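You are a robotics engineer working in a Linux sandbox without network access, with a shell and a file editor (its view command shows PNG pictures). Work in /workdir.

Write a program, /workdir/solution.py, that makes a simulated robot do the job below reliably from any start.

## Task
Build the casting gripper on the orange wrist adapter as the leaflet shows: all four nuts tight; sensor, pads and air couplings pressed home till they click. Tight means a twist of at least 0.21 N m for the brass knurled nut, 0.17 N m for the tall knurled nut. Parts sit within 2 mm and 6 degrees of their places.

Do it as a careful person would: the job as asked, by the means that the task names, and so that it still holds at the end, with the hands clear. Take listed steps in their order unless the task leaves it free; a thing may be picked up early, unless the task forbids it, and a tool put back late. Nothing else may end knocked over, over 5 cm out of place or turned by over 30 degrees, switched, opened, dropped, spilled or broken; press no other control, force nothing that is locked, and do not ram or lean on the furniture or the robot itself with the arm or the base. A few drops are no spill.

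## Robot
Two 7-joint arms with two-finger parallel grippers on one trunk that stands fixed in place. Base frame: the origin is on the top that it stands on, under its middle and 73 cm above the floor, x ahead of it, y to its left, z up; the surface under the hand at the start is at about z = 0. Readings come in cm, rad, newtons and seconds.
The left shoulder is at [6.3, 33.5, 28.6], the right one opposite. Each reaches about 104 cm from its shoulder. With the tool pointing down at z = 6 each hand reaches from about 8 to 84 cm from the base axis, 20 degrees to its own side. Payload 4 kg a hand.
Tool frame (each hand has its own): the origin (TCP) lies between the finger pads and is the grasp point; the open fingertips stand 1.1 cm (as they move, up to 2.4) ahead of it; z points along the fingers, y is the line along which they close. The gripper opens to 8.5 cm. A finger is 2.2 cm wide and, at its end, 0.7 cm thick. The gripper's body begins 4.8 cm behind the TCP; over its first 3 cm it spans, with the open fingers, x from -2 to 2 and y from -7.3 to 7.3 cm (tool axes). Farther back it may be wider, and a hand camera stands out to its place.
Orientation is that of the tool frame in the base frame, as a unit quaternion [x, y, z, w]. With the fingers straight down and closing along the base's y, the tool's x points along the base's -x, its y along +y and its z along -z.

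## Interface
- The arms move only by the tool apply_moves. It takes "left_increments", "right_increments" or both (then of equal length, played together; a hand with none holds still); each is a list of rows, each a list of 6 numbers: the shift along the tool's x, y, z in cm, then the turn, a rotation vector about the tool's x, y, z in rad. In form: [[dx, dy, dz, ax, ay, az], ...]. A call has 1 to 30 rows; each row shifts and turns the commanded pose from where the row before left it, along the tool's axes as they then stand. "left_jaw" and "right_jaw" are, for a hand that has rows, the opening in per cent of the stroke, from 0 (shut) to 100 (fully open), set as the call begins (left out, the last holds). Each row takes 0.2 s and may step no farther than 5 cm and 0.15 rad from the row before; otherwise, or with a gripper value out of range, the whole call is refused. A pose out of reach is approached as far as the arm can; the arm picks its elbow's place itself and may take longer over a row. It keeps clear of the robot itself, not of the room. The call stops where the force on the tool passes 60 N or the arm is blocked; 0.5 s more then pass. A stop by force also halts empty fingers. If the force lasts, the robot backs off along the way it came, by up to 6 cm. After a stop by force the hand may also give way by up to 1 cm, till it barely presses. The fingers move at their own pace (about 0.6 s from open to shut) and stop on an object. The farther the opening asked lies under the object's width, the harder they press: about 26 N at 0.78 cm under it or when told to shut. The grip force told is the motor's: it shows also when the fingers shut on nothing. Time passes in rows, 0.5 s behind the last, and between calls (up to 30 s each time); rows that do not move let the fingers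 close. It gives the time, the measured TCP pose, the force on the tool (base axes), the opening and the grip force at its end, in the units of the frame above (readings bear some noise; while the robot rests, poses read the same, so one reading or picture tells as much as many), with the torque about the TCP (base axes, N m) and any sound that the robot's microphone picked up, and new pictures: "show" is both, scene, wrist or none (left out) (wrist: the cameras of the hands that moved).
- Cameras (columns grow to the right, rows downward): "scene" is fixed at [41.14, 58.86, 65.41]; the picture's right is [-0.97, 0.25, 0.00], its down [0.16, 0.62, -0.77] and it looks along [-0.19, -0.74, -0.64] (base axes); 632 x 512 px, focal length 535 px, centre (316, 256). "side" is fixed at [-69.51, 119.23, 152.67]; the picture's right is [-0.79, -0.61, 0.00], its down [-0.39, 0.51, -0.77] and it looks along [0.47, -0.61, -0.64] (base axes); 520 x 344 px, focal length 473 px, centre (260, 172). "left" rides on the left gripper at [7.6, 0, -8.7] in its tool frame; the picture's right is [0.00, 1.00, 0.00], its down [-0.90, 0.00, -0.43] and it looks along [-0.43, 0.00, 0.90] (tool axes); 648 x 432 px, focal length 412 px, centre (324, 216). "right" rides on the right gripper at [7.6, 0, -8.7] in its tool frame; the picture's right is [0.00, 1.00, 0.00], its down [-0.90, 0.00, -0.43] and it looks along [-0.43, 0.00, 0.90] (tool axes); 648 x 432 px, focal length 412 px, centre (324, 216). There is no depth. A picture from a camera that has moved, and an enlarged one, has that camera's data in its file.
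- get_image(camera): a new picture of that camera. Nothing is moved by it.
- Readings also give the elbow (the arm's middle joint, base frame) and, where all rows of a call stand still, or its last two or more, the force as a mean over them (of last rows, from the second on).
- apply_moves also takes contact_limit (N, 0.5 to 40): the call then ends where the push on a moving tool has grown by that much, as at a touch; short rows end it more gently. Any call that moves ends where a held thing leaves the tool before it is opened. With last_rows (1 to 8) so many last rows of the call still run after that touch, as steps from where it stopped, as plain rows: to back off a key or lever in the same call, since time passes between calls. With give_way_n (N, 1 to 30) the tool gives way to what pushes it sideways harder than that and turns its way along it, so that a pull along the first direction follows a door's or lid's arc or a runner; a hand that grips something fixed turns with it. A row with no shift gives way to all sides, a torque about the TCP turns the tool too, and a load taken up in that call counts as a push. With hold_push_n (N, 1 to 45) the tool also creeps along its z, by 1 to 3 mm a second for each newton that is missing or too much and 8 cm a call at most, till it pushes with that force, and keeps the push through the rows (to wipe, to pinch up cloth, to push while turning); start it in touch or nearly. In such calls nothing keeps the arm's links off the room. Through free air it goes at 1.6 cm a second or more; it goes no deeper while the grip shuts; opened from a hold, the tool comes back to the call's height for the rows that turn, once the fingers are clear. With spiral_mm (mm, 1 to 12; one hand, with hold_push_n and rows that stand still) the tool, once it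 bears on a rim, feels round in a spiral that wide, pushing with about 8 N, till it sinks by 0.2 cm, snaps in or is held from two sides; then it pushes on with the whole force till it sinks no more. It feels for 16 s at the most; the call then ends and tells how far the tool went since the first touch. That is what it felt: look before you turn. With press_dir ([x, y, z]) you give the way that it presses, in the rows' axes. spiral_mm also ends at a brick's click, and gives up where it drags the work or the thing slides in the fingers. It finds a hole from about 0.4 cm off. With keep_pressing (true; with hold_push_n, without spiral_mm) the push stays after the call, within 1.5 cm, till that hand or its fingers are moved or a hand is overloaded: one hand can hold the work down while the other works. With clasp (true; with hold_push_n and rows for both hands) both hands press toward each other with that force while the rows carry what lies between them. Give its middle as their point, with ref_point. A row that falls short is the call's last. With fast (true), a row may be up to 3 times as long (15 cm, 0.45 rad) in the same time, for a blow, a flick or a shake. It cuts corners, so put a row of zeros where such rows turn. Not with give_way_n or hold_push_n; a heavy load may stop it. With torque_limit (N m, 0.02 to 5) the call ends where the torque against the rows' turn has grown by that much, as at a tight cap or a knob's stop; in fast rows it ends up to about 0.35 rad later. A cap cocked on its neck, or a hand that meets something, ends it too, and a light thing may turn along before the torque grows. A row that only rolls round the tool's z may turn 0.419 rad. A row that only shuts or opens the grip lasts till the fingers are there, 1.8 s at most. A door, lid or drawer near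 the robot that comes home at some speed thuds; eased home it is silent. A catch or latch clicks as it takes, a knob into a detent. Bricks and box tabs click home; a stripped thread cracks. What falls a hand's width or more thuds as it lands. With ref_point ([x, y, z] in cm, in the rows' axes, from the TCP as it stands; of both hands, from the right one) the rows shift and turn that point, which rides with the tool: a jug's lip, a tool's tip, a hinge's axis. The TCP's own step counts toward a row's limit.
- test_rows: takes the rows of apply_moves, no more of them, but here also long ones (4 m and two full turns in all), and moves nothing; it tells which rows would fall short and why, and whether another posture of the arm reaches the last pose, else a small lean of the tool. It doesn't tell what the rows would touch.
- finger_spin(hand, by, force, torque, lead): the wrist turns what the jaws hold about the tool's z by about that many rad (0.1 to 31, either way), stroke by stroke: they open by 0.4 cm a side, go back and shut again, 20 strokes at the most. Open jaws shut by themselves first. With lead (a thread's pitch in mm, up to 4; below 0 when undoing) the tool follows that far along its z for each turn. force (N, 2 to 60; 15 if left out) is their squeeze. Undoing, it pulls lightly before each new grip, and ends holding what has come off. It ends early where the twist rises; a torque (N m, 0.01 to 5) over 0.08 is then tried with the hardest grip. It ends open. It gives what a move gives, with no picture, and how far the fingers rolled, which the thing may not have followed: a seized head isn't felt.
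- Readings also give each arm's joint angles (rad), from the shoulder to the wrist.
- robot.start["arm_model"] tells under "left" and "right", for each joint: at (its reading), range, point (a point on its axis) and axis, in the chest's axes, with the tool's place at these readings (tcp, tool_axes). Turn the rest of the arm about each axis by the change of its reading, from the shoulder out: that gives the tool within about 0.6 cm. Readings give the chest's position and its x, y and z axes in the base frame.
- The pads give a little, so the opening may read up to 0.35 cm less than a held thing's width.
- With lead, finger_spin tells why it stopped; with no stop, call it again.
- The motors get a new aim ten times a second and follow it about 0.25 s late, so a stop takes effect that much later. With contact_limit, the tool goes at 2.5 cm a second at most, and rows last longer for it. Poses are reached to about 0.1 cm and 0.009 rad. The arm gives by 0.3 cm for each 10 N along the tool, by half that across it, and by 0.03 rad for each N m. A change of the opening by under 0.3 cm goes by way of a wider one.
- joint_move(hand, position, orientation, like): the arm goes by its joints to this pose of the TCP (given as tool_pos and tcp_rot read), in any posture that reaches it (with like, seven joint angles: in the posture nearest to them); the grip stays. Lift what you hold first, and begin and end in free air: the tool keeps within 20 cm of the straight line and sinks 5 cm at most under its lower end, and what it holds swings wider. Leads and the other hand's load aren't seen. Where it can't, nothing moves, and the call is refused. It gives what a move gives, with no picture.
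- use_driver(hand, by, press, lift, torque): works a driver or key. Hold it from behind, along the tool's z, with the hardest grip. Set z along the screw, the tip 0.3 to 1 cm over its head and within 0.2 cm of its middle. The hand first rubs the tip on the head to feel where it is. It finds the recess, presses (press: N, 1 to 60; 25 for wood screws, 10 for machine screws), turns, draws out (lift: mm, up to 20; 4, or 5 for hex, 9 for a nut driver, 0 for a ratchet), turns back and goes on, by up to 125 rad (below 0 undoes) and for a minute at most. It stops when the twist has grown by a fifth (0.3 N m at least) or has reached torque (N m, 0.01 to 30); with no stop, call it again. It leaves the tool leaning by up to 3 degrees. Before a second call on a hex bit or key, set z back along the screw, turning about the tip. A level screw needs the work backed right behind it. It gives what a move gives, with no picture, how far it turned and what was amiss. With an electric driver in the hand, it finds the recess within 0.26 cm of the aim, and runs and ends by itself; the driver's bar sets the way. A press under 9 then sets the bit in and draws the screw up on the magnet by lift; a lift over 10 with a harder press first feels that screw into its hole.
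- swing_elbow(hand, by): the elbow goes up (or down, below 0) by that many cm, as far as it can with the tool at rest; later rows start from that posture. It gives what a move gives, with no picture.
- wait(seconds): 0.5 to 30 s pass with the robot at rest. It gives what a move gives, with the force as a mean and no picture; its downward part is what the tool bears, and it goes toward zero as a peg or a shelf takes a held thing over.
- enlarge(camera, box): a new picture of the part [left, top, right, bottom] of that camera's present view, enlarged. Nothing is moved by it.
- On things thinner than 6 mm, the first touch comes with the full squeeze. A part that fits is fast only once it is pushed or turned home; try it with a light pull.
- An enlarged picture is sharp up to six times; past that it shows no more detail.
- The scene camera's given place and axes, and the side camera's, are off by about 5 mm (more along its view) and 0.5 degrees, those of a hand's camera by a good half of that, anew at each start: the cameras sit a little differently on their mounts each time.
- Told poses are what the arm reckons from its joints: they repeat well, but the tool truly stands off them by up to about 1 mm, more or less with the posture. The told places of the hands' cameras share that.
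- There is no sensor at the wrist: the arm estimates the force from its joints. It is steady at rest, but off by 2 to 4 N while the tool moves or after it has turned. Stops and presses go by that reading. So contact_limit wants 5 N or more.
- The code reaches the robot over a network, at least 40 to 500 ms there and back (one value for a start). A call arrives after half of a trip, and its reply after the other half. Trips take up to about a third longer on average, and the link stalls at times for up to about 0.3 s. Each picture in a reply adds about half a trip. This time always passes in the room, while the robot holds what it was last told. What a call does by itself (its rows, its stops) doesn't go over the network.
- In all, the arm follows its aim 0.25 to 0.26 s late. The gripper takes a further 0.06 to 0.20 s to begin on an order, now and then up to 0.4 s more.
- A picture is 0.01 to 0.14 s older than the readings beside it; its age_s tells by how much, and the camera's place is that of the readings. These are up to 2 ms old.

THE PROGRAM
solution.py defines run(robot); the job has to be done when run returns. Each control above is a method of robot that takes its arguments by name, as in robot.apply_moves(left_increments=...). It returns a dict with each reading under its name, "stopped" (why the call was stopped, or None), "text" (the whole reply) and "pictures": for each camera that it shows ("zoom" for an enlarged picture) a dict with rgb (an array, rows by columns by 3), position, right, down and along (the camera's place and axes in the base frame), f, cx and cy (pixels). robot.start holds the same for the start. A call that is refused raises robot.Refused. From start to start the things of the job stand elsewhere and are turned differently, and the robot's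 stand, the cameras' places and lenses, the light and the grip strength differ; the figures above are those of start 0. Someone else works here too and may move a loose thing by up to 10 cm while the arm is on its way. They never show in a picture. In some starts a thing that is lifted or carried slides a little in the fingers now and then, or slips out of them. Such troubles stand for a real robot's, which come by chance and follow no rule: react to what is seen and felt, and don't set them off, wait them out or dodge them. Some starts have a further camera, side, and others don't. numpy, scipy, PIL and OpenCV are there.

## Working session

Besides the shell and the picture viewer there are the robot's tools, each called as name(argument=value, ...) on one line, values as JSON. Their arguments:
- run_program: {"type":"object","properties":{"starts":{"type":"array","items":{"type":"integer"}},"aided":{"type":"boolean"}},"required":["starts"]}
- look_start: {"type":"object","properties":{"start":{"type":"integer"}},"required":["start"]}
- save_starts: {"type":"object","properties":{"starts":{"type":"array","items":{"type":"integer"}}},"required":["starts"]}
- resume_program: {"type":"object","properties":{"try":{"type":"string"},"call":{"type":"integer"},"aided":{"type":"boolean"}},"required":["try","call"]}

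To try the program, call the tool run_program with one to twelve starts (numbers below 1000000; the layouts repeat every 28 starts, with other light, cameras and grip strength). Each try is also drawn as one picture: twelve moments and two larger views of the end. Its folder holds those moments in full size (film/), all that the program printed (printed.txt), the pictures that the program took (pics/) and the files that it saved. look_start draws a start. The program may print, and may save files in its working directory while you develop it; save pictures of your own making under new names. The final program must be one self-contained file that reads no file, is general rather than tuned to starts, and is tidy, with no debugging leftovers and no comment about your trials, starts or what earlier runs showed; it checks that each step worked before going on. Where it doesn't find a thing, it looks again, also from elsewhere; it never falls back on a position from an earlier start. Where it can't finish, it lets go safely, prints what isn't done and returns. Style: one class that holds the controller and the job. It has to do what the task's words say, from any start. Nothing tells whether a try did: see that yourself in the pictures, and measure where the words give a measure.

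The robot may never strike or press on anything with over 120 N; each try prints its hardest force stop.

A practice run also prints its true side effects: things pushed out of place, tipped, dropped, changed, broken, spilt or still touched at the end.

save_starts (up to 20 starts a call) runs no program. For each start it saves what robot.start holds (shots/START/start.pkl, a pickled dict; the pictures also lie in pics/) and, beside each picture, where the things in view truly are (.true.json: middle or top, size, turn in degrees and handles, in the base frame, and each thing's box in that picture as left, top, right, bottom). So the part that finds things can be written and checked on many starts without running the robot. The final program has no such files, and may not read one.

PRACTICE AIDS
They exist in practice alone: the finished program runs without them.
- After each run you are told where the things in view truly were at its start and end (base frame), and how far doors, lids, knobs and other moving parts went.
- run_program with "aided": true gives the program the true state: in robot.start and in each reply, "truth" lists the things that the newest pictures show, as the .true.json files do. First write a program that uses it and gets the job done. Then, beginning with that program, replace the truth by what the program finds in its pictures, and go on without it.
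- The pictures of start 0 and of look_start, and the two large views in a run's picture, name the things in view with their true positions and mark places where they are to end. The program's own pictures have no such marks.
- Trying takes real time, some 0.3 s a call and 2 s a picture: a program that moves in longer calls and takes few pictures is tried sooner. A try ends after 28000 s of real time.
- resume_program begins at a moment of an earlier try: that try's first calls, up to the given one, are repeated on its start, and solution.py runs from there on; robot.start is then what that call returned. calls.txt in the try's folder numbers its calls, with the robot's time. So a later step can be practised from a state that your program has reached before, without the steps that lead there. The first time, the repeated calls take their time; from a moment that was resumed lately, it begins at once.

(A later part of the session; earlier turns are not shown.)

```bash
cd /workdir; ls; ls dev; wc -l dev/*.py
```

```text
__pycache__
dev
pics
runs
shots
solution.py
start0
tools_truth.py
_all.py
base.py
build.sh
c1.py
data.py
devlib.py
e1.py
explore.py
fake.py
furn.pkl
kin.py
m1.pkl
m1.py
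m2.pkl
m2.py
m3.py
m4.py
p0_head.py
p1_shapes.py
p2_parts.py
p3_vision.py
p4_space.py
p5_find.py
p5b_identify.py
p6_motion.py
p7_survey.py
sheet.py
t_id.py
v_id.py
   918 dev/_all.py
    48 dev/base.py
    35 dev/c1.py
    15 dev/data.py
    39 dev/devlib.py
    89 dev/e1.py
    52 dev/explore.py
    33 dev/fake.py
    18 dev/kin.py
    32 dev/m1.py
    31 dev/m2.py
    52 dev/m3.py
    27 dev/m4.py
   183 dev/p0_head.py
   142 dev/p1_shapes.py
    47 dev/p2_parts.py
   162 dev/p3_vision.py
   102 dev/p4_space.py
   138 dev/p5_find.py
   144 dev/p5b_identify.py
   212 dev/p6_motion.py
    46 dev/p7_survey.py
    10 dev/sheet.py
    39 dev/t_id.py
    12 dev/v_id.py
  2626 total
```

```bash
cd /workdir/dev; cat p0_head.py p1_shapes.py
```

```text
"""Builds the casting gripper on the orange wrist adapter, step by step as the leaflet shows.

Lengths are in cm, angles in rad and forces in N. A pose is a 4 x 4 matrix in the base frame.
"""
import functools
import itertools
from types import SimpleNamespace as Record

import cv2
import numpy as np
from scipy.spatial.distance import cdist
from scipy.spatial.transform import Rotation

HANDS = ("left", "right")
OTHER = dict(zip(HANDS, HANDS[::-1]))
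EX, EY, EZ = np.eye(3)


# ---------------------------------------------------------------- poses

def unit(v):
    v = np.asarray(v, float)
    return v / np.maximum(np.linalg.norm(v, axis=-1, keepdims=True), 1e-12)


def turn(vector):
    return Rotation.from_rotvec(np.array(vector, float)).as_matrix()


def turn_vector(matrix):
    return Rotation.from_matrix(matrix).as_rotvec()


def angle(a, b):
    return np.arccos(np.clip(np.sum(unit(a) * unit(b), axis=-1), -1, 1))


def heading(a):
    return np.array([np.cos(a), np.sin(a), 0.0])


def pose(place=(0, 0, 0), axes=None):
    result = np.eye(4)
    result[:3, 3] = place
    if axes is not None:
        result[:3, :3] = axes
    return result


def shifted(frame, by):
    return pose(by) @ frame


def inverse(frame):
    return pose(-frame[:3, 3] @ frame[:3, :3], frame[:3, :3].T)


def carry(frame, points):
    """Points of a frame, in the frame's parent."""
    return np.asarray(points) @ frame[:3, :3].T + frame[:3, 3]


def local(frame, points):
    """Points of the frame's parent, in the frame."""
    return (np.asarray(points) - frame[:3, 3]) @ frame[:3, :3]


def axes_from(z, x):
    """Axes with this z, and with x as near to the given one as can be."""
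    z = unit(z)
    y = np.cross(z, x)
    y = unit(y if np.linalg.norm(y) > 1e-6 else np.cross(z, np.roll(z, 1) + [0.1, 0.2, 0.3]))
    return np.column_stack([np.cross(y, z), y, z])


def line(start, end, step=4.8, swing=0.145):
    """Evenly spaced poses that lead straight from one pose to another."""
    shift, vector = end[:3, 3] - start[:3, 3], turn_vector(start[:3, :3].T @ end[:3, :3])
    count = int(max(np.linalg.norm(shift) / step, np.linalg.norm(vector) / swing)) + 1
    return [pose(start[:3, 3] + shift * k / count, start[:3, :3] @ turn(vector * k / count))
            for k in range(1, count + 1)]


def through(poses, **pace):
    """Poses that lead from the first of these through all the others."""
    return [step for start, end in zip(poses, poses[1:]) for step in line(start, end, **pace)]


def backed(frame, by):
    return frame @ pose((0, 0, -by))


def apart(a, b):
    """The distance between two poses, and the angle between them."""
    return np.linalg.norm(a[:3, 3] - b[:3, 3]), np.linalg.norm(turn_vector(a[:3, :3].T @ b[:3, :3]))


def rows_along(start, path):
    steps = [inverse(a) @ b for a, b in zip([start] + list(path), path)]
    return [[float(v) for v in (*s[:3, 3], *turn_vector(s[:3, :3]))] for s in steps]


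# ---------------------------------------------------------------- arms

def read_arm(start, hand):
    """The arm's chain of joints in the base frame, stretched straight up."""
    told = start["arm_model"][hand]
    chest = pose(start["chest position"], np.array(start["chest axes"]).T)
    arm = Record(points=carry(chest, told["point"]), axes=unit(np.array(told["axis"]) @ chest[:3, :3].T),
                 tool=chest @ pose(told["tcp"], np.array(told["tool_axes"]).T), limit=np.array(told["range"]))
    tool, points, axes = forward(arm, -np.array([told["at"]]))
    arm.tool, arm.points, arm.axes = tool[0], points[0], axes[0]
    arm.tool[:3, :3] = turn(turn_vector(arm.tool[:3, :3]))
    arm.shoulder = np.append(arm.points[0, :2], arm.points[1, 2])
    arm.lengths = np.diff([*arm.points[1::2, 2], arm.tool[2, 3]])
    return arm


def forward(arm, joints):
    """Tool poses, joint places and joint axes for rows of joint angles."""
    count = len(joints)
    links = np.tile(np.eye(4), (count, 7, 1, 1))
    links[..., :3, :3] = turn((joints[..., None] * arm.axes).reshape(-1, 3)).reshape(count, 7, 3, 3)
    links[..., :3, 3] = arm.points - np.einsum("njab,jb->nja", links[..., :3, :3], arm.points)
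    for j in range(1, 7):
        links[:, j] = links[:, j - 1] @ links[:, j]
    points = np.einsum("njab,jb->nja", links[..., :3, :3], arm.points) + links[..., :3, 3]
    return links[:, 6] @ arm.tool, points, np.einsum("njab,jb->nja", links[..., :3, :3], arm.axes)


def approach(arm, joints, goals, rounds):
    """Moves the joints toward the goals by least change, as the arm does; also tells what is left."""
    for _ in range(rounds):
        tools, points, axes = forward(arm, joints)
        miss = np.hstack([(goals[:, :3, 3] - tools[:, :3, 3]) / 100,
                          turn_vector(goals[:, :3, :3] @ tools[:, :3, :3].transpose(0, 2, 1))])
        rates = np.concatenate([np.cross(axes, tools[:, None, :3, 3] - points) / 100, axes], axis=2)
        gain = np.linalg.solve(rates.transpose(0, 2, 1) @ rates + 1e-6 * np.eye(6), miss[..., None])
        joints = joints + np.clip((rates @ gain)[..., 0], -0.5, 0.5)
    return joints, np.linalg.norm(miss, axis=1)


def joint_room(arm, joints):
    return np.minimum(joints - arm.limit[:, 0], arm.limit[:, 1] - joints).min(axis=-1)


def postures(arm, goals):
    """Elbow-up joint angles for each goal, and how far they stay from the joints' ends (below 0: no posture)."""
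    goals = np.asarray(goals)
    upper, fore, hand = arm.lengths
    wrist = goals[:, :3, 3] - hand * goals[:, :3, 2] - arm.shoulder
    reach = np.linalg.norm(wrist, axis=1)
    bend = np.arccos(np.clip((reach ** 2 - upper ** 2 - fore ** 2) / (2 * upper * fore), -0.95, 0.98))
    joints = np.zeros((len(goals), 7))
    joints[:, 0] = np.arctan2(wrist[:, 1], wrist[:, 0]) * np.sign(arm.axes[0, 2])
    joints[:, 1] = angle(wrist, EZ) - np.arctan2(fore * np.sin(bend), upper + fore * np.cos(bend))
    joints[:, 3] = bend
    left = arm.tool[:3, :3] @ forward(arm, joints)[0][:, :3, :3].transpose(0, 2, 1) @ goals[:, :3, :3] @ arm.tool[:3, :3].T
    joints[:, 4] = np.arctan2(left[:, 1, 2], left[:, 0, 2]) * np.sign(arm.axes[4, 2])
    joints[:, 5] = np.arccos(np.clip(left[:, 2, 2], -1, 1))
    joints[:, 6] = np.arctan2(left[:, 2, 1], -left[:, 2, 0]) * np.sign(arm.axes[6, 2])
    joints, miss = approach(arm, joints, goals, 4)
    room = np.min([joint_room(arm, joints), joints[:, 3] - 0.35, joints[:, 5] - 0.3, 2.2 - np.abs(joints[:, 4])], axis=0)
    return joints, np.where(miss < 2e-3, room, -1.0)


def follow(arm, joints, path):
    """The joint angles that the arm passes along a path of poses, and the worst that it misses one by."""
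    passed, worst = [np.asarray(joints)], 0.0
    for goal in path:
        reached, miss = approach(arm, passed[-1][None], goal[None], 3)
        passed, worst = passed + [reached[0]], max(worst, miss[0])
    return np.array(passed), worst


def sweep(arm, start, end):
    """The poses that the tool passes while all joints turn evenly, a row apart."""
    shares = np.linspace(0, 1, 25)
    tools = forward(arm, start + shares[:, None] * (end - start))[0]
    turns = np.linalg.norm(turn_vector(tools[1:, :3, :3] @ tools[:-1, :3, :3].transpose(0, 2, 1)), axis=1)
    rows = np.append(0, np.cumsum(np.maximum(np.linalg.norm(np.diff(tools[:, :3, 3], axis=0), axis=1) / 4.6, turns / 0.14)))
    shares = np.interp(np.linspace(0, rows[-1], int(rows[-1]) + 2)[1:], rows, shares)
    return list(forward(arm, start + shares[:, None] * (end - start))[0])


# ---------------------------------------------------------------- shapes

def block(x, y, z, colour):
    return Record(low=np.array([x[0], y[0], z[0]], float), high=np.array([x[1], y[1], z[1]], float),
                  profile=None, colour=colour)


def turned(profile, colour, x=0.0, y=0.0):
    """A round solid about z, from (radius, height) pairs going up; the colour None makes it a hole."""
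    profile = np.array(profile, float)
    profile[:, 1] += np.arange(len(profile)) * 1e-6
    radius = profile[:, 0].max()
    return Record(low=np.array([x - radius, y - radius, profile[0, 1]]), profile=profile, colour=colour,
                  high=np.array([x + radius, y + radius, profile[-1, 1]]), at=np.array([x, y, 0.0]))


def rod(radius, bottom, top, colour, x=0.0, y=0.0, bevel=(0, 0)):
    lower = [(radius - bevel[0], bottom)] * bool(bevel[0]) + [(radius, bottom + bevel[0])]
    upper = [(radius, top - bevel[1])] + [(radius - bevel[1], top)] * bool(bevel[1])
    return turned(lower + upper, colour, x, y)


def face_gaps(solid, points):
    x, y, z = points[..., 0], points[..., 1], points[..., 2]
    height = np.maximum(solid.low[2] - z, z - solid.high[2])
    if solid.profile is not None:
        return height, np.hypot(x - solid.at[0], y - solid.at[1]) - np.interp(z, solid.profile[:, 1], solid.profile[:, 0])
    return height, np.maximum(solid.low[0] - x, x - solid.high[0]), np.maximum(solid.low[1] - y, y - solid.high[1])


def solid_gap(solid, points):
    """About how far points lie outside a solid; below 0 inside."""
    return functools.reduce(np.maximum, face_gaps(solid, points))


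def solid_distance(solid, points):
    gaps = np.array(face_gaps(solid, points))
    return np.linalg.norm(np.maximum(gaps, 0), axis=0) + np.minimum(gaps.max(axis=0), 0)


def shape_gap(shape, points):
    gap = np.min([solid_gap(solid, points) for solid in shape.solids], axis=0)
    for hole in shape.holes:
        gap = np.maximum(gap, -solid_gap(hole, points))
    return gap


def solid_edges(solid, spacing):
    """Points along a solid's edges, with the edges' directions and the length that each point stands for."""
    if solid.profile is not None:
        for radius, z in solid.profile:
            count = max(12, int(2 * np.pi * radius / spacing))
            a = (np.arange(count) + 0.5) * 2 * np.pi / count
            yield (solid.at + np.column_stack([radius * np.cos(a), radius * np.sin(a), np.full(count, z)]),
                   np.column_stack([-np.sin(a), np.cos(a), np.zeros(count)]), 2 * np.pi * radius / count)
        return
    size = solid.high - solid.low
    for axis, a, b in itertools.product(range(3), (0, 1), (0, 1)):
        count = max(2, int(size[axis] / (spacing * max(1, size[axis] / 8))))
        share = np.roll(np.column_stack([(np.arange(count) + 0.5) / count, np.full(count, a), np.full(count, b)]), axis, 1)
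        yield solid.low + share * size, np.tile(np.eye(3)[axis], (count, 1)), size[axis] / count


def make_shape(*pieces, spacing=0.22):
    """A thing made of solids and holes, with the edges that can show on it."""
    shape = Record(solids=[p for p in pieces if p.colour], holes=[p for p in pieces if not p.colour], spacing=spacing)
    shape.low = np.min([s.low for s in shape.solids], axis=0)
    shape.high = np.max([s.high for s in shape.solids], axis=0)
    shape.middle, shape.radius = (shape.low + shape.high) / 2, np.linalg.norm(shape.high - shape.low) / 2
    for solid in shape.solids:
        solid.rim = np.vstack([run[0] for run in solid_edges(solid, min(spacing, 0.5))])
    runs = [run for piece in pieces for run in solid_edges(piece, spacing)]
    points, ways = np.vstack([r[0] for r in runs]), np.vstack([r[1] for r in runs])
    lengths = np.concatenate([np.full(len(r[0]), r[2]) for r in runs])
    side = unit(np.cross(ways, [0.31, 0.17, 0.93]))
    a = np.arange(24)[:, None, None] * np.pi / 12
    around = points + 0.012 * (np.cos(a) * side + np.sin(a) * np.cross(ways, side))
    inside = shape_gap(shape, around) < 0
    colours = np.array([s.colour for s in shape.solids])[np.argmin([solid_gap(s, around) for s in shape.solids], axis=0)]
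    mixed = [len(set(c[i])) > 1 for c, i in zip(colours.T, inside.T)]
    filled = inside.sum(axis=0)
    real = (filled > 0) & (filled < 24) & ((np.abs(filled - 12) > 1) | mixed)
    _, first = np.unique(points[real].round(2), axis=0, return_index=True)
    shape.points, shape.ways, shape.lengths = points[real][first], ways[real][first], lengths[real][first]
    return shape


def outline_edges(shape, eye):
    """The lines where the round faces of a shape turn away from the eye."""
    points, ways, lengths = [np.zeros((0, 3))], [np.zeros((0, 3))], [np.zeros(0)]
    for solid in shape.solids:
        if solid.profile is None:
            continue
        x, y, z = eye - solid.at
        for (r0, z0), (r1, z1) in zip(solid.profile, solid.profile[1:]):
            lean = (r0 + (r1 - r0) / (z1 - z0) * (z - z0)) / max(np.hypot(x, y), 1e-6)
            if z1 - z0 < 0.15 or abs(lean) >= 1:
                continue
            count = int((z1 - z0) / shape.spacing) + 1
            for sign in (-1, 1):
                out = heading(np.arctan2(y, x) + sign * np.arccos(lean))
                start, run = solid.at + r0 * out + z0 * EZ, (r1 - r0) * out + (z1 - z0) * EZ
                points.append(start + np.outer((np.arange(count) + 0.5) / count, run))
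                ways.append(np.tile(unit(run), (count, 1)))
                lengths.append(np.full(count, np.linalg.norm(run) / count))
    points, ways, lengths = np.vstack(points), np.vstack(ways), np.concatenate(lengths)
    keep = np.abs(shape_gap(shape, points)) < 0.01
    return points[keep], ways[keep], lengths[keep]


def hidden(shape, points, eye):
    """Which points the shape hides from the eye, all in the shape's frame."""
    result = np.zeros(len(points), bool)
    rays = unit(eye - points)
    scale = 1 / np.where(np.abs(rays) < 1e-9, 1e-9, rays)
    for solid in shape.solids:
        a, b = (solid.low + 0.008 - points) * scale, (solid.high - 0.008 - points) * scale
        near, far = np.maximum(np.minimum(a, b).max(axis=1), 0.015), np.maximum(a, b).min(axis=1)
        hit = np.flatnonzero((far > near) & ~result)
        if len(hit):
            along = near[hit, None] + (far - near)[hit, None] * np.linspace(0.1, 0.98, 10) ** 2
            probes = points[hit, None] + along[..., None] * rays[hit, None]
            inside = solid_gap(solid, probes) < -0.004
            for hole in shape.holes:
                inside &= solid_gap(hole, probes) > 0.004
            result[hit] = inside.any(axis=1)
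    return result


def shown_edges(shape, frame, eye, screens=()):
    """Edge points of a placed shape that the eye sees past the shape itself and past the screens."""
    own_eye = local(frame, eye)
    points, ways, lengths = (np.concatenate(pair) for pair in
                             zip((shape.points, shape.ways, shape.lengths), outline_edges(shape, own_eye)))
    keep = ~hidden(shape, points, own_eye)
    points, ways, lengths = carry(frame, points[keep]), ways[keep] @ frame[:3, :3].T, lengths[keep]
    for screen in screens:
        keep = ~hidden(screen.shape, local(screen.frame, points), local(screen.frame, eye))
        points, ways, lengths = points[keep], ways[keep], lengths[keep]
    return points, ways, lengths
```

```bash
cd /workdir/dev; cat p2_parts.py p3_vision.py
```

```text
# ---------------------------------------------------------------- the things of the job

def bore(radius, bottom, top, x=0.0, y=0.0, flare=0.0):
    ends = [(radius + flare, bottom - 0.005), (radius + flare, top + 0.005)]
    return turned([ends[0], *[(radius, bottom + flare), (radius, top - flare)] * bool(flare), ends[1]], None, x, y)


def coupling_shape(colour):
    return make_shape(rod(0.6, 0, 1, "metal", bevel=(0.12, 0)), rod(0.85, 1, 1.8, "metal"), rod(0.9, 1.8, 3, colour),
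                      rod(0.7, 3, 3.4, colour), bore(0.42, 2.8, 3.4))


PLATE, BAR, STUD, PORT, FLANGE, JAW = 0.83, 5.2, 11.8, np.array([-5.6, 3.2]), 0.68, 4.2
ADAPTER = make_shape(
    block((-7.45, 7.45), (-8.45, 8.45), (0, PLATE), "orange"), rod(5.6, PLATE, 3.2, "orange", bevel=(0, 0.3)),
    rod(4.5, 3.2, 3.84, "metal"), block((-3, 3), (-13.8, 13.8), (3.84, BAR), "metal"), bore(1.31, BAR - 0.6, BAR),
    block((-7.98, -3), (-5.47, 5.47), (3.3, BAR), "black"),
    *(piece for side, colour in ((1, "blue"), (-1, "red")) for piece in (
        rod(0.29, BAR, 7.25, "metal", 0, side * STUD), rod(1.32, BAR - 0.5, BAR + 0.004, colour, *PORT * [1, side]),
        bore(0.63, BAR - 1.1, BAR + 0.004, *PORT * [1, side]),
        *(rod(0.57, PLATE, 1.1, "metal", x, side * 7) for x in (-6, 6)))), spacing=0.35)
TABLE = make_shape(block((-100, 200), (-200, 200), (-50, 0), "table"), spacing=4)
WALLS = make_shape(block((37, 90), (-200, 200), (0, 200), "wall"), block((-100, 90), (-99, -59.5), (0, 200), "wall"), spacing=4)
LEAFLET = make_shape(block((0, 25), (-22.2, 22.2), (0, 29.7), "paper"), spacing=4)
LEAFLET_FACE = make_shape(block((0, 0.02), (-21, 21), (0, 29.7), "paper"), spacing=0.2)
LEAFLET_ZONE = make_shape(block((0, 25), (-38, 38), (0, 30), "paper"), spacing=4)
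LEAFLET_LEAN = turn(0.47 * EY)
BOARD = make_shape(block((-12, 12), (-7.5, 7.5), (0, 1.5), "board"), spacing=0.3)
SHAPES = {
    "ring": make_shape(rod(1.24, 0, 1.24, "brass", bevel=(0.1, 0.1)), bore(0.79, 0, 1.24, flare=0.1)),
    "body": make_shape(
        block((-2, 2), (-13, 13), (0, FLANGE), "blue"), block((-2.2, 2.2), (-8, 8), (FLANGE, 3.4), "blue"),
        rod(1.16, 2.9, 3.404, "yellow"), bore(0.62, 2.4, 3.404),
        *(piece for side in (1, -1) for piece in (
            bore(0.33, 0, FLANGE, 0, side * STUD), block((-1.39, 1.39), sorted((side * 1.83, side * 7.78)), (3.4, JAW), "metal"),
            rod(0.29, JAW, 4.96, "metal", 0, side * 4.6), rod(0.29, JAW, 6.4, "metal", 0, side * 6.4))), spacing=0.3),
    "brass nut": make_shape(rod(0.7, 0, 0.77, "brass"), rod(1.37, 0.77, 2, "brass"), bore(0.37, 0, 2)),
    "sensor": make_shape(rod(0.6, 0, 1, "metal", bevel=(0.1, 0)), rod(0.75, 1, 2.8, "yellow", bevel=(0, 0.15))),
    "finger": make_shape(block((0, 5.8), (-1.2, 1.2), (0, 0.8), "metal"), block((0, 1.8), (-1.2, 1.2), (0.8, 3.5), "metal"),
                         rod(0.4, 3.5, 4.4, "metal", 0.9, bevel=(0, 0.1)), bore(0.34, 0, 0.8, 2.9), bore(0.34, 0, 0.8, 4.7)),
    "tall nut": make_shape(rod(0.74, 0, 2.6, "black"), rod(1.25, 2.6, 3.8, "black"), bore(0.37, 0, 3.8)),
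    "pad": make_shape(rod(1.1, 0, 1, "seam"), turned([(1.1, 1), (1.1, 1.6), (0.7, 2.1)], "white"), bore(0.44, 0, 1)),
    "blue coupling": coupling_shape("blue"),
    "red coupling": coupling_shape("red"),
}


# ---------------------------------------------------------------- pictures

OPPONENT = np.array([[0.333, 0.333, 0.333], [0.7, -0.7, 0.0], [0.4, 0.4, -0.8]], np.float32)


def true_camera(told, error):
    return shifted(told @ error.mount, error.offset) if error else told


def edge_layer(rgb, scale):
    """A picture with fewer pixels: its tones, its edges (strength and doubled direction), and how faint an edge may be."""
    rgb = cv2.resize(rgb.astype(np.float32), None, fx=1 / scale, fy=1 / scale, interpolation=cv2.INTER_AREA)
    tones = np.log(cv2.GaussianBlur(rgb, (0, 0), 0.8) + 25) @ OPPONENT.T
    gx, gy = (cv2.Sobel(tones, cv2.CV_32F, *order, scale=1 / 8) for order in ((1, 0), (0, 1)))
    edges = cv2.GaussianBlur(np.dstack([(gx * gx - gy * gy).sum(axis=2), 2 * (gx * gy).sum(axis=2)]), (0, 0), 0.6)
    power = np.linalg.norm(edges, axis=2)
    return Record(scale=scale, tones=tones, edges=edges, power=power, faint=max(0.009, 2.5 * float(np.sqrt(np.median(power)))))


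def layer_for(view, pixels):
    """The coarsest layer whose pixels span no more than so many of the view's."""
    return view.layers[int(np.clip(np.log2(pixels), 0, len(view.layers) - 1))]


def make_view(picture, hand=None, error=None):
    told = pose(picture["position"], np.column_stack([picture[k] for k in ("right", "down", "along")]))
    told[:3, :3] = turn(turn_vector(told[:3, :3]))
    view = Record(rgb=picture["rgb"], told=told, camera=true_camera(told, error), hand=hand, screens=[], f=picture["f"],
                  centre=np.array([picture["cx"], picture["cy"]]) - 0.5, size=np.array(picture["rgb"].shape[1::-1]))
    view.layers = [edge_layer(view.rgb, scale) for scale in (1, 2, 4)]
    view.tones = view.layers[0].tones
    return view


def project(view, points):
    seen = local(view.camera, points)
    depth = np.maximum(seen[..., 2], 0.5)
    return seen[..., :2] / depth[..., None] * view.f + view.centre, depth


def in_picture(view, pixels, border=2):
    return np.all((pixels > border) & (pixels < view.size - 1 - border), axis=-1)


def sight(view, pixels):
    pixels = np.asarray(pixels, float)
    rays = np.concatenate([(pixels - view.centre) / view.f, np.ones(pixels.shape[:-1] + (1,))], axis=-1)
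    return unit(rays @ view.camera[:3, :3].T)


def on_level(view, pixels, z):
    """Where the lines of sight through pixels meet the level z."""
    rays, eye = sight(view, pixels), view.camera[:3, 3]
    return eye + rays * ((z - eye[2]) / np.minimum(rays[..., 2:], -1e-3))


def sample(image, pixels):
    grid = pixels.astype(np.float32).reshape(len(pixels), -1, 2)
    values = cv2.remap(image, grid, None, cv2.INTER_LINEAR)
    return values.reshape(pixels.shape[:-1] + image.shape[2:])


def drawn_edges(view, shape, frame, screens=()):
    """The shape's edges as the view shows them: points, pixels, normals in the picture, lengths in cm, depths."""
    points, ways, lengths = shown_edges(shape, frame, view.camera[:3, 3], [*view.screens, *screens])
    pixels, depth = project(view, points)
    run = (project(view, points + 0.01 * ways)[0] - pixels) * (100 * depth / view.f)[:, None]
    keep = in_picture(view, pixels) & (np.linalg.norm(run, axis=1) > 0.15)
    return Record(points=points[keep], pixels=pixels[keep], normals=unit(run[keep])[:, ::-1] * [1, -1],
                  lengths=(lengths * np.minimum(np.linalg.norm(run, axis=1), 1))[keep], depth=depth[keep])


def doubled(normals):
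    return np.stack([normals[..., 0] ** 2 - normals[..., 1] ** 2, 2 * normals[..., 0] * normals[..., 1]], axis=-1)


def nearest_edges(view, drawn, reach):
    """For each drawn point, how many pixels off the best edge within reach lies, and how clear it is (0 to 1)."""
    span = max(2.0, reach * view.f / np.median(drawn.depth))
    layer = layer_for(view, span / 2.5)
    span /= layer.scale
    steps = np.arange(-int(span) - 1, int(span) + 2)
    probes = (drawn.pixels[:, None] + 0.5) / layer.scale - 0.5 + steps[:, None] * drawn.normals[:, None]
    along = 1.5 * drawn.normals[:, None, ::-1] * [1, -1]
    field = sum(sample(layer.edges, probes + k * along) for k in (-1, 0, 1)) / 3
    power = np.sqrt(np.maximum(np.sum(field * doubled(drawn.normals)[:, None], axis=2), 0))
    before, peak, after = power[:, :-2], power[:, 1:-1], power[:, 2:]
    clear = peak ** 2 / (peak ** 2 + layer.faint ** 2) * ((peak >= before) & (peak > after))
    best = np.argmax(clear * peak ** 0.3 * np.exp(-(steps[1:-1] / span) ** 2), axis=1)
    before, peak, after, clear = (a[np.arange(len(best)), best] for a in (before, peak, after, clear))
    between = np.clip((after - before) / np.maximum(2 * (2 * peak - before - after), 1e-9), -0.5, 0.5)
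    return (steps[1:-1][best] + between) * layer.scale, np.maximum(1.25 * clear - 0.25, 0)


def edge_terms(view, shape, frame, reach, screens=()):
    """How far (cm) the picture's edges lie from the shape's, along which directions, and how much each counts."""
    drawn = drawn_edges(view, shape, frame, screens)
    if len(drawn.points) < 4:
        return None
    offsets, clear = nearest_edges(view, drawn, reach)
    slant = np.sum(drawn.normals * (drawn.pixels - view.centre), axis=1) / view.f
    drawn.across = np.column_stack([drawn.normals, -slant]) @ view.camera[:3, :3].T
    drawn.miss = offsets * drawn.depth / view.f
    drawn.scale = np.maximum(reach / 2, 0.8 * drawn.depth / view.f)
    drawn.match = clear / (1 + (drawn.miss / drawn.scale) ** 2) ** 2
    drawn.weight = drawn.match * drawn.lengths / drawn.scale ** 2
    return drawn


def moved(frame, change, about):
    return pose(about + change[:3], turn(change[3:])) @ shifted(frame, -about)


def fit(shape, frame, views, reaches, slack=(1, 1, 1, 0.5, 0.5, 0.5), screens=(), axes=np.eye(3)):
    """Moves a shape till its edges lie on those in the views; slack is how far it may shift and turn, along axes."""
    basis = np.kron(np.eye(2), axes)
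    hold = basis @ np.diag(1 / np.square(slack)) @ basis.T
    total = np.zeros(6)
    for reach in reaches:
        middle = carry(frame, shape.middle)
        normal, pull = hold.copy(), -hold @ total
        for terms in filter(None, (edge_terms(view, shape, frame, reach, screens) for view in views)):
            rates = np.hstack([terms.across, np.cross(terms.points - middle, terms.across)])
            normal += rates.T @ (rates * terms.weight[:, None])
            pull += rates.T @ (terms.miss * terms.weight)
        change = np.linalg.solve(normal, pull)
        frame, total = moved(frame, change, middle), total + change
    return frame


def agreement(shape, frame, views, reach=0.06, screens=()):
    """The length of the shape's edges that the views bear out, and the length that they should show."""
    terms = list(filter(None, (edge_terms(view, shape, frame, reach, screens) for view in views)))
    return sum(t.match @ t.lengths for t in terms), sum(t.lengths.sum() for t in terms) + 1e-6


def calibrate(shape, frame, views, errors, reaches):
    """Fits a level shape together with each hand's errors: its camera's mount, and the offset of its told places."""
    hold = np.diag(1 / np.square([5, 5, 0.2] + ([0.25] * 3 + [0.007] * 3 + [0.1] * 3) * len(HANDS)))
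    for reach in reaches:
        state = np.concatenate([np.zeros(3)] + [np.r_[errors[h].mount[:3, 3], turn_vector(errors[h].mount[:3, :3]),
                                                      errors[h].offset] for h in HANDS])
        normal, pull = hold.copy(), -hold @ state
        for view in views:
            terms = edge_terms(view, shape, frame, reach)
            if terms:
                rates, first = np.zeros((len(terms.miss), len(state))), 3 + 9 * HANDS.index(view.hand)
                rates[:, :3] = np.column_stack([terms.across[:, :2], np.cross(terms.points - frame[:3, 3], terms.across)[:, 2]])
                across = terms.across @ view.camera[:3, :3]
                rates[:, first:first + 9] = -np.hstack([across, np.cross(local(view.camera, terms.points), across), terms.across])
                normal += rates.T @ (rates * terms.weight[:, None])
                pull += rates.T @ (terms.miss * terms.weight)
        change = np.linalg.solve(normal, pull)
        frame = moved(frame, np.array([*change[:2], 0, 0, 0, change[2]]), frame[:3, 3])
        for hand, step in zip(HANDS, change[3:].reshape(-1, 9)):
            errors[hand].mount = errors[hand].mount @ pose(step[:3], turn(step[3:6]))
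            errors[hand].offset = errors[hand].offset + step[6:]
        for view in views:
            view.camera = true_camera(view.told, errors[view.hand])
    return frame
```

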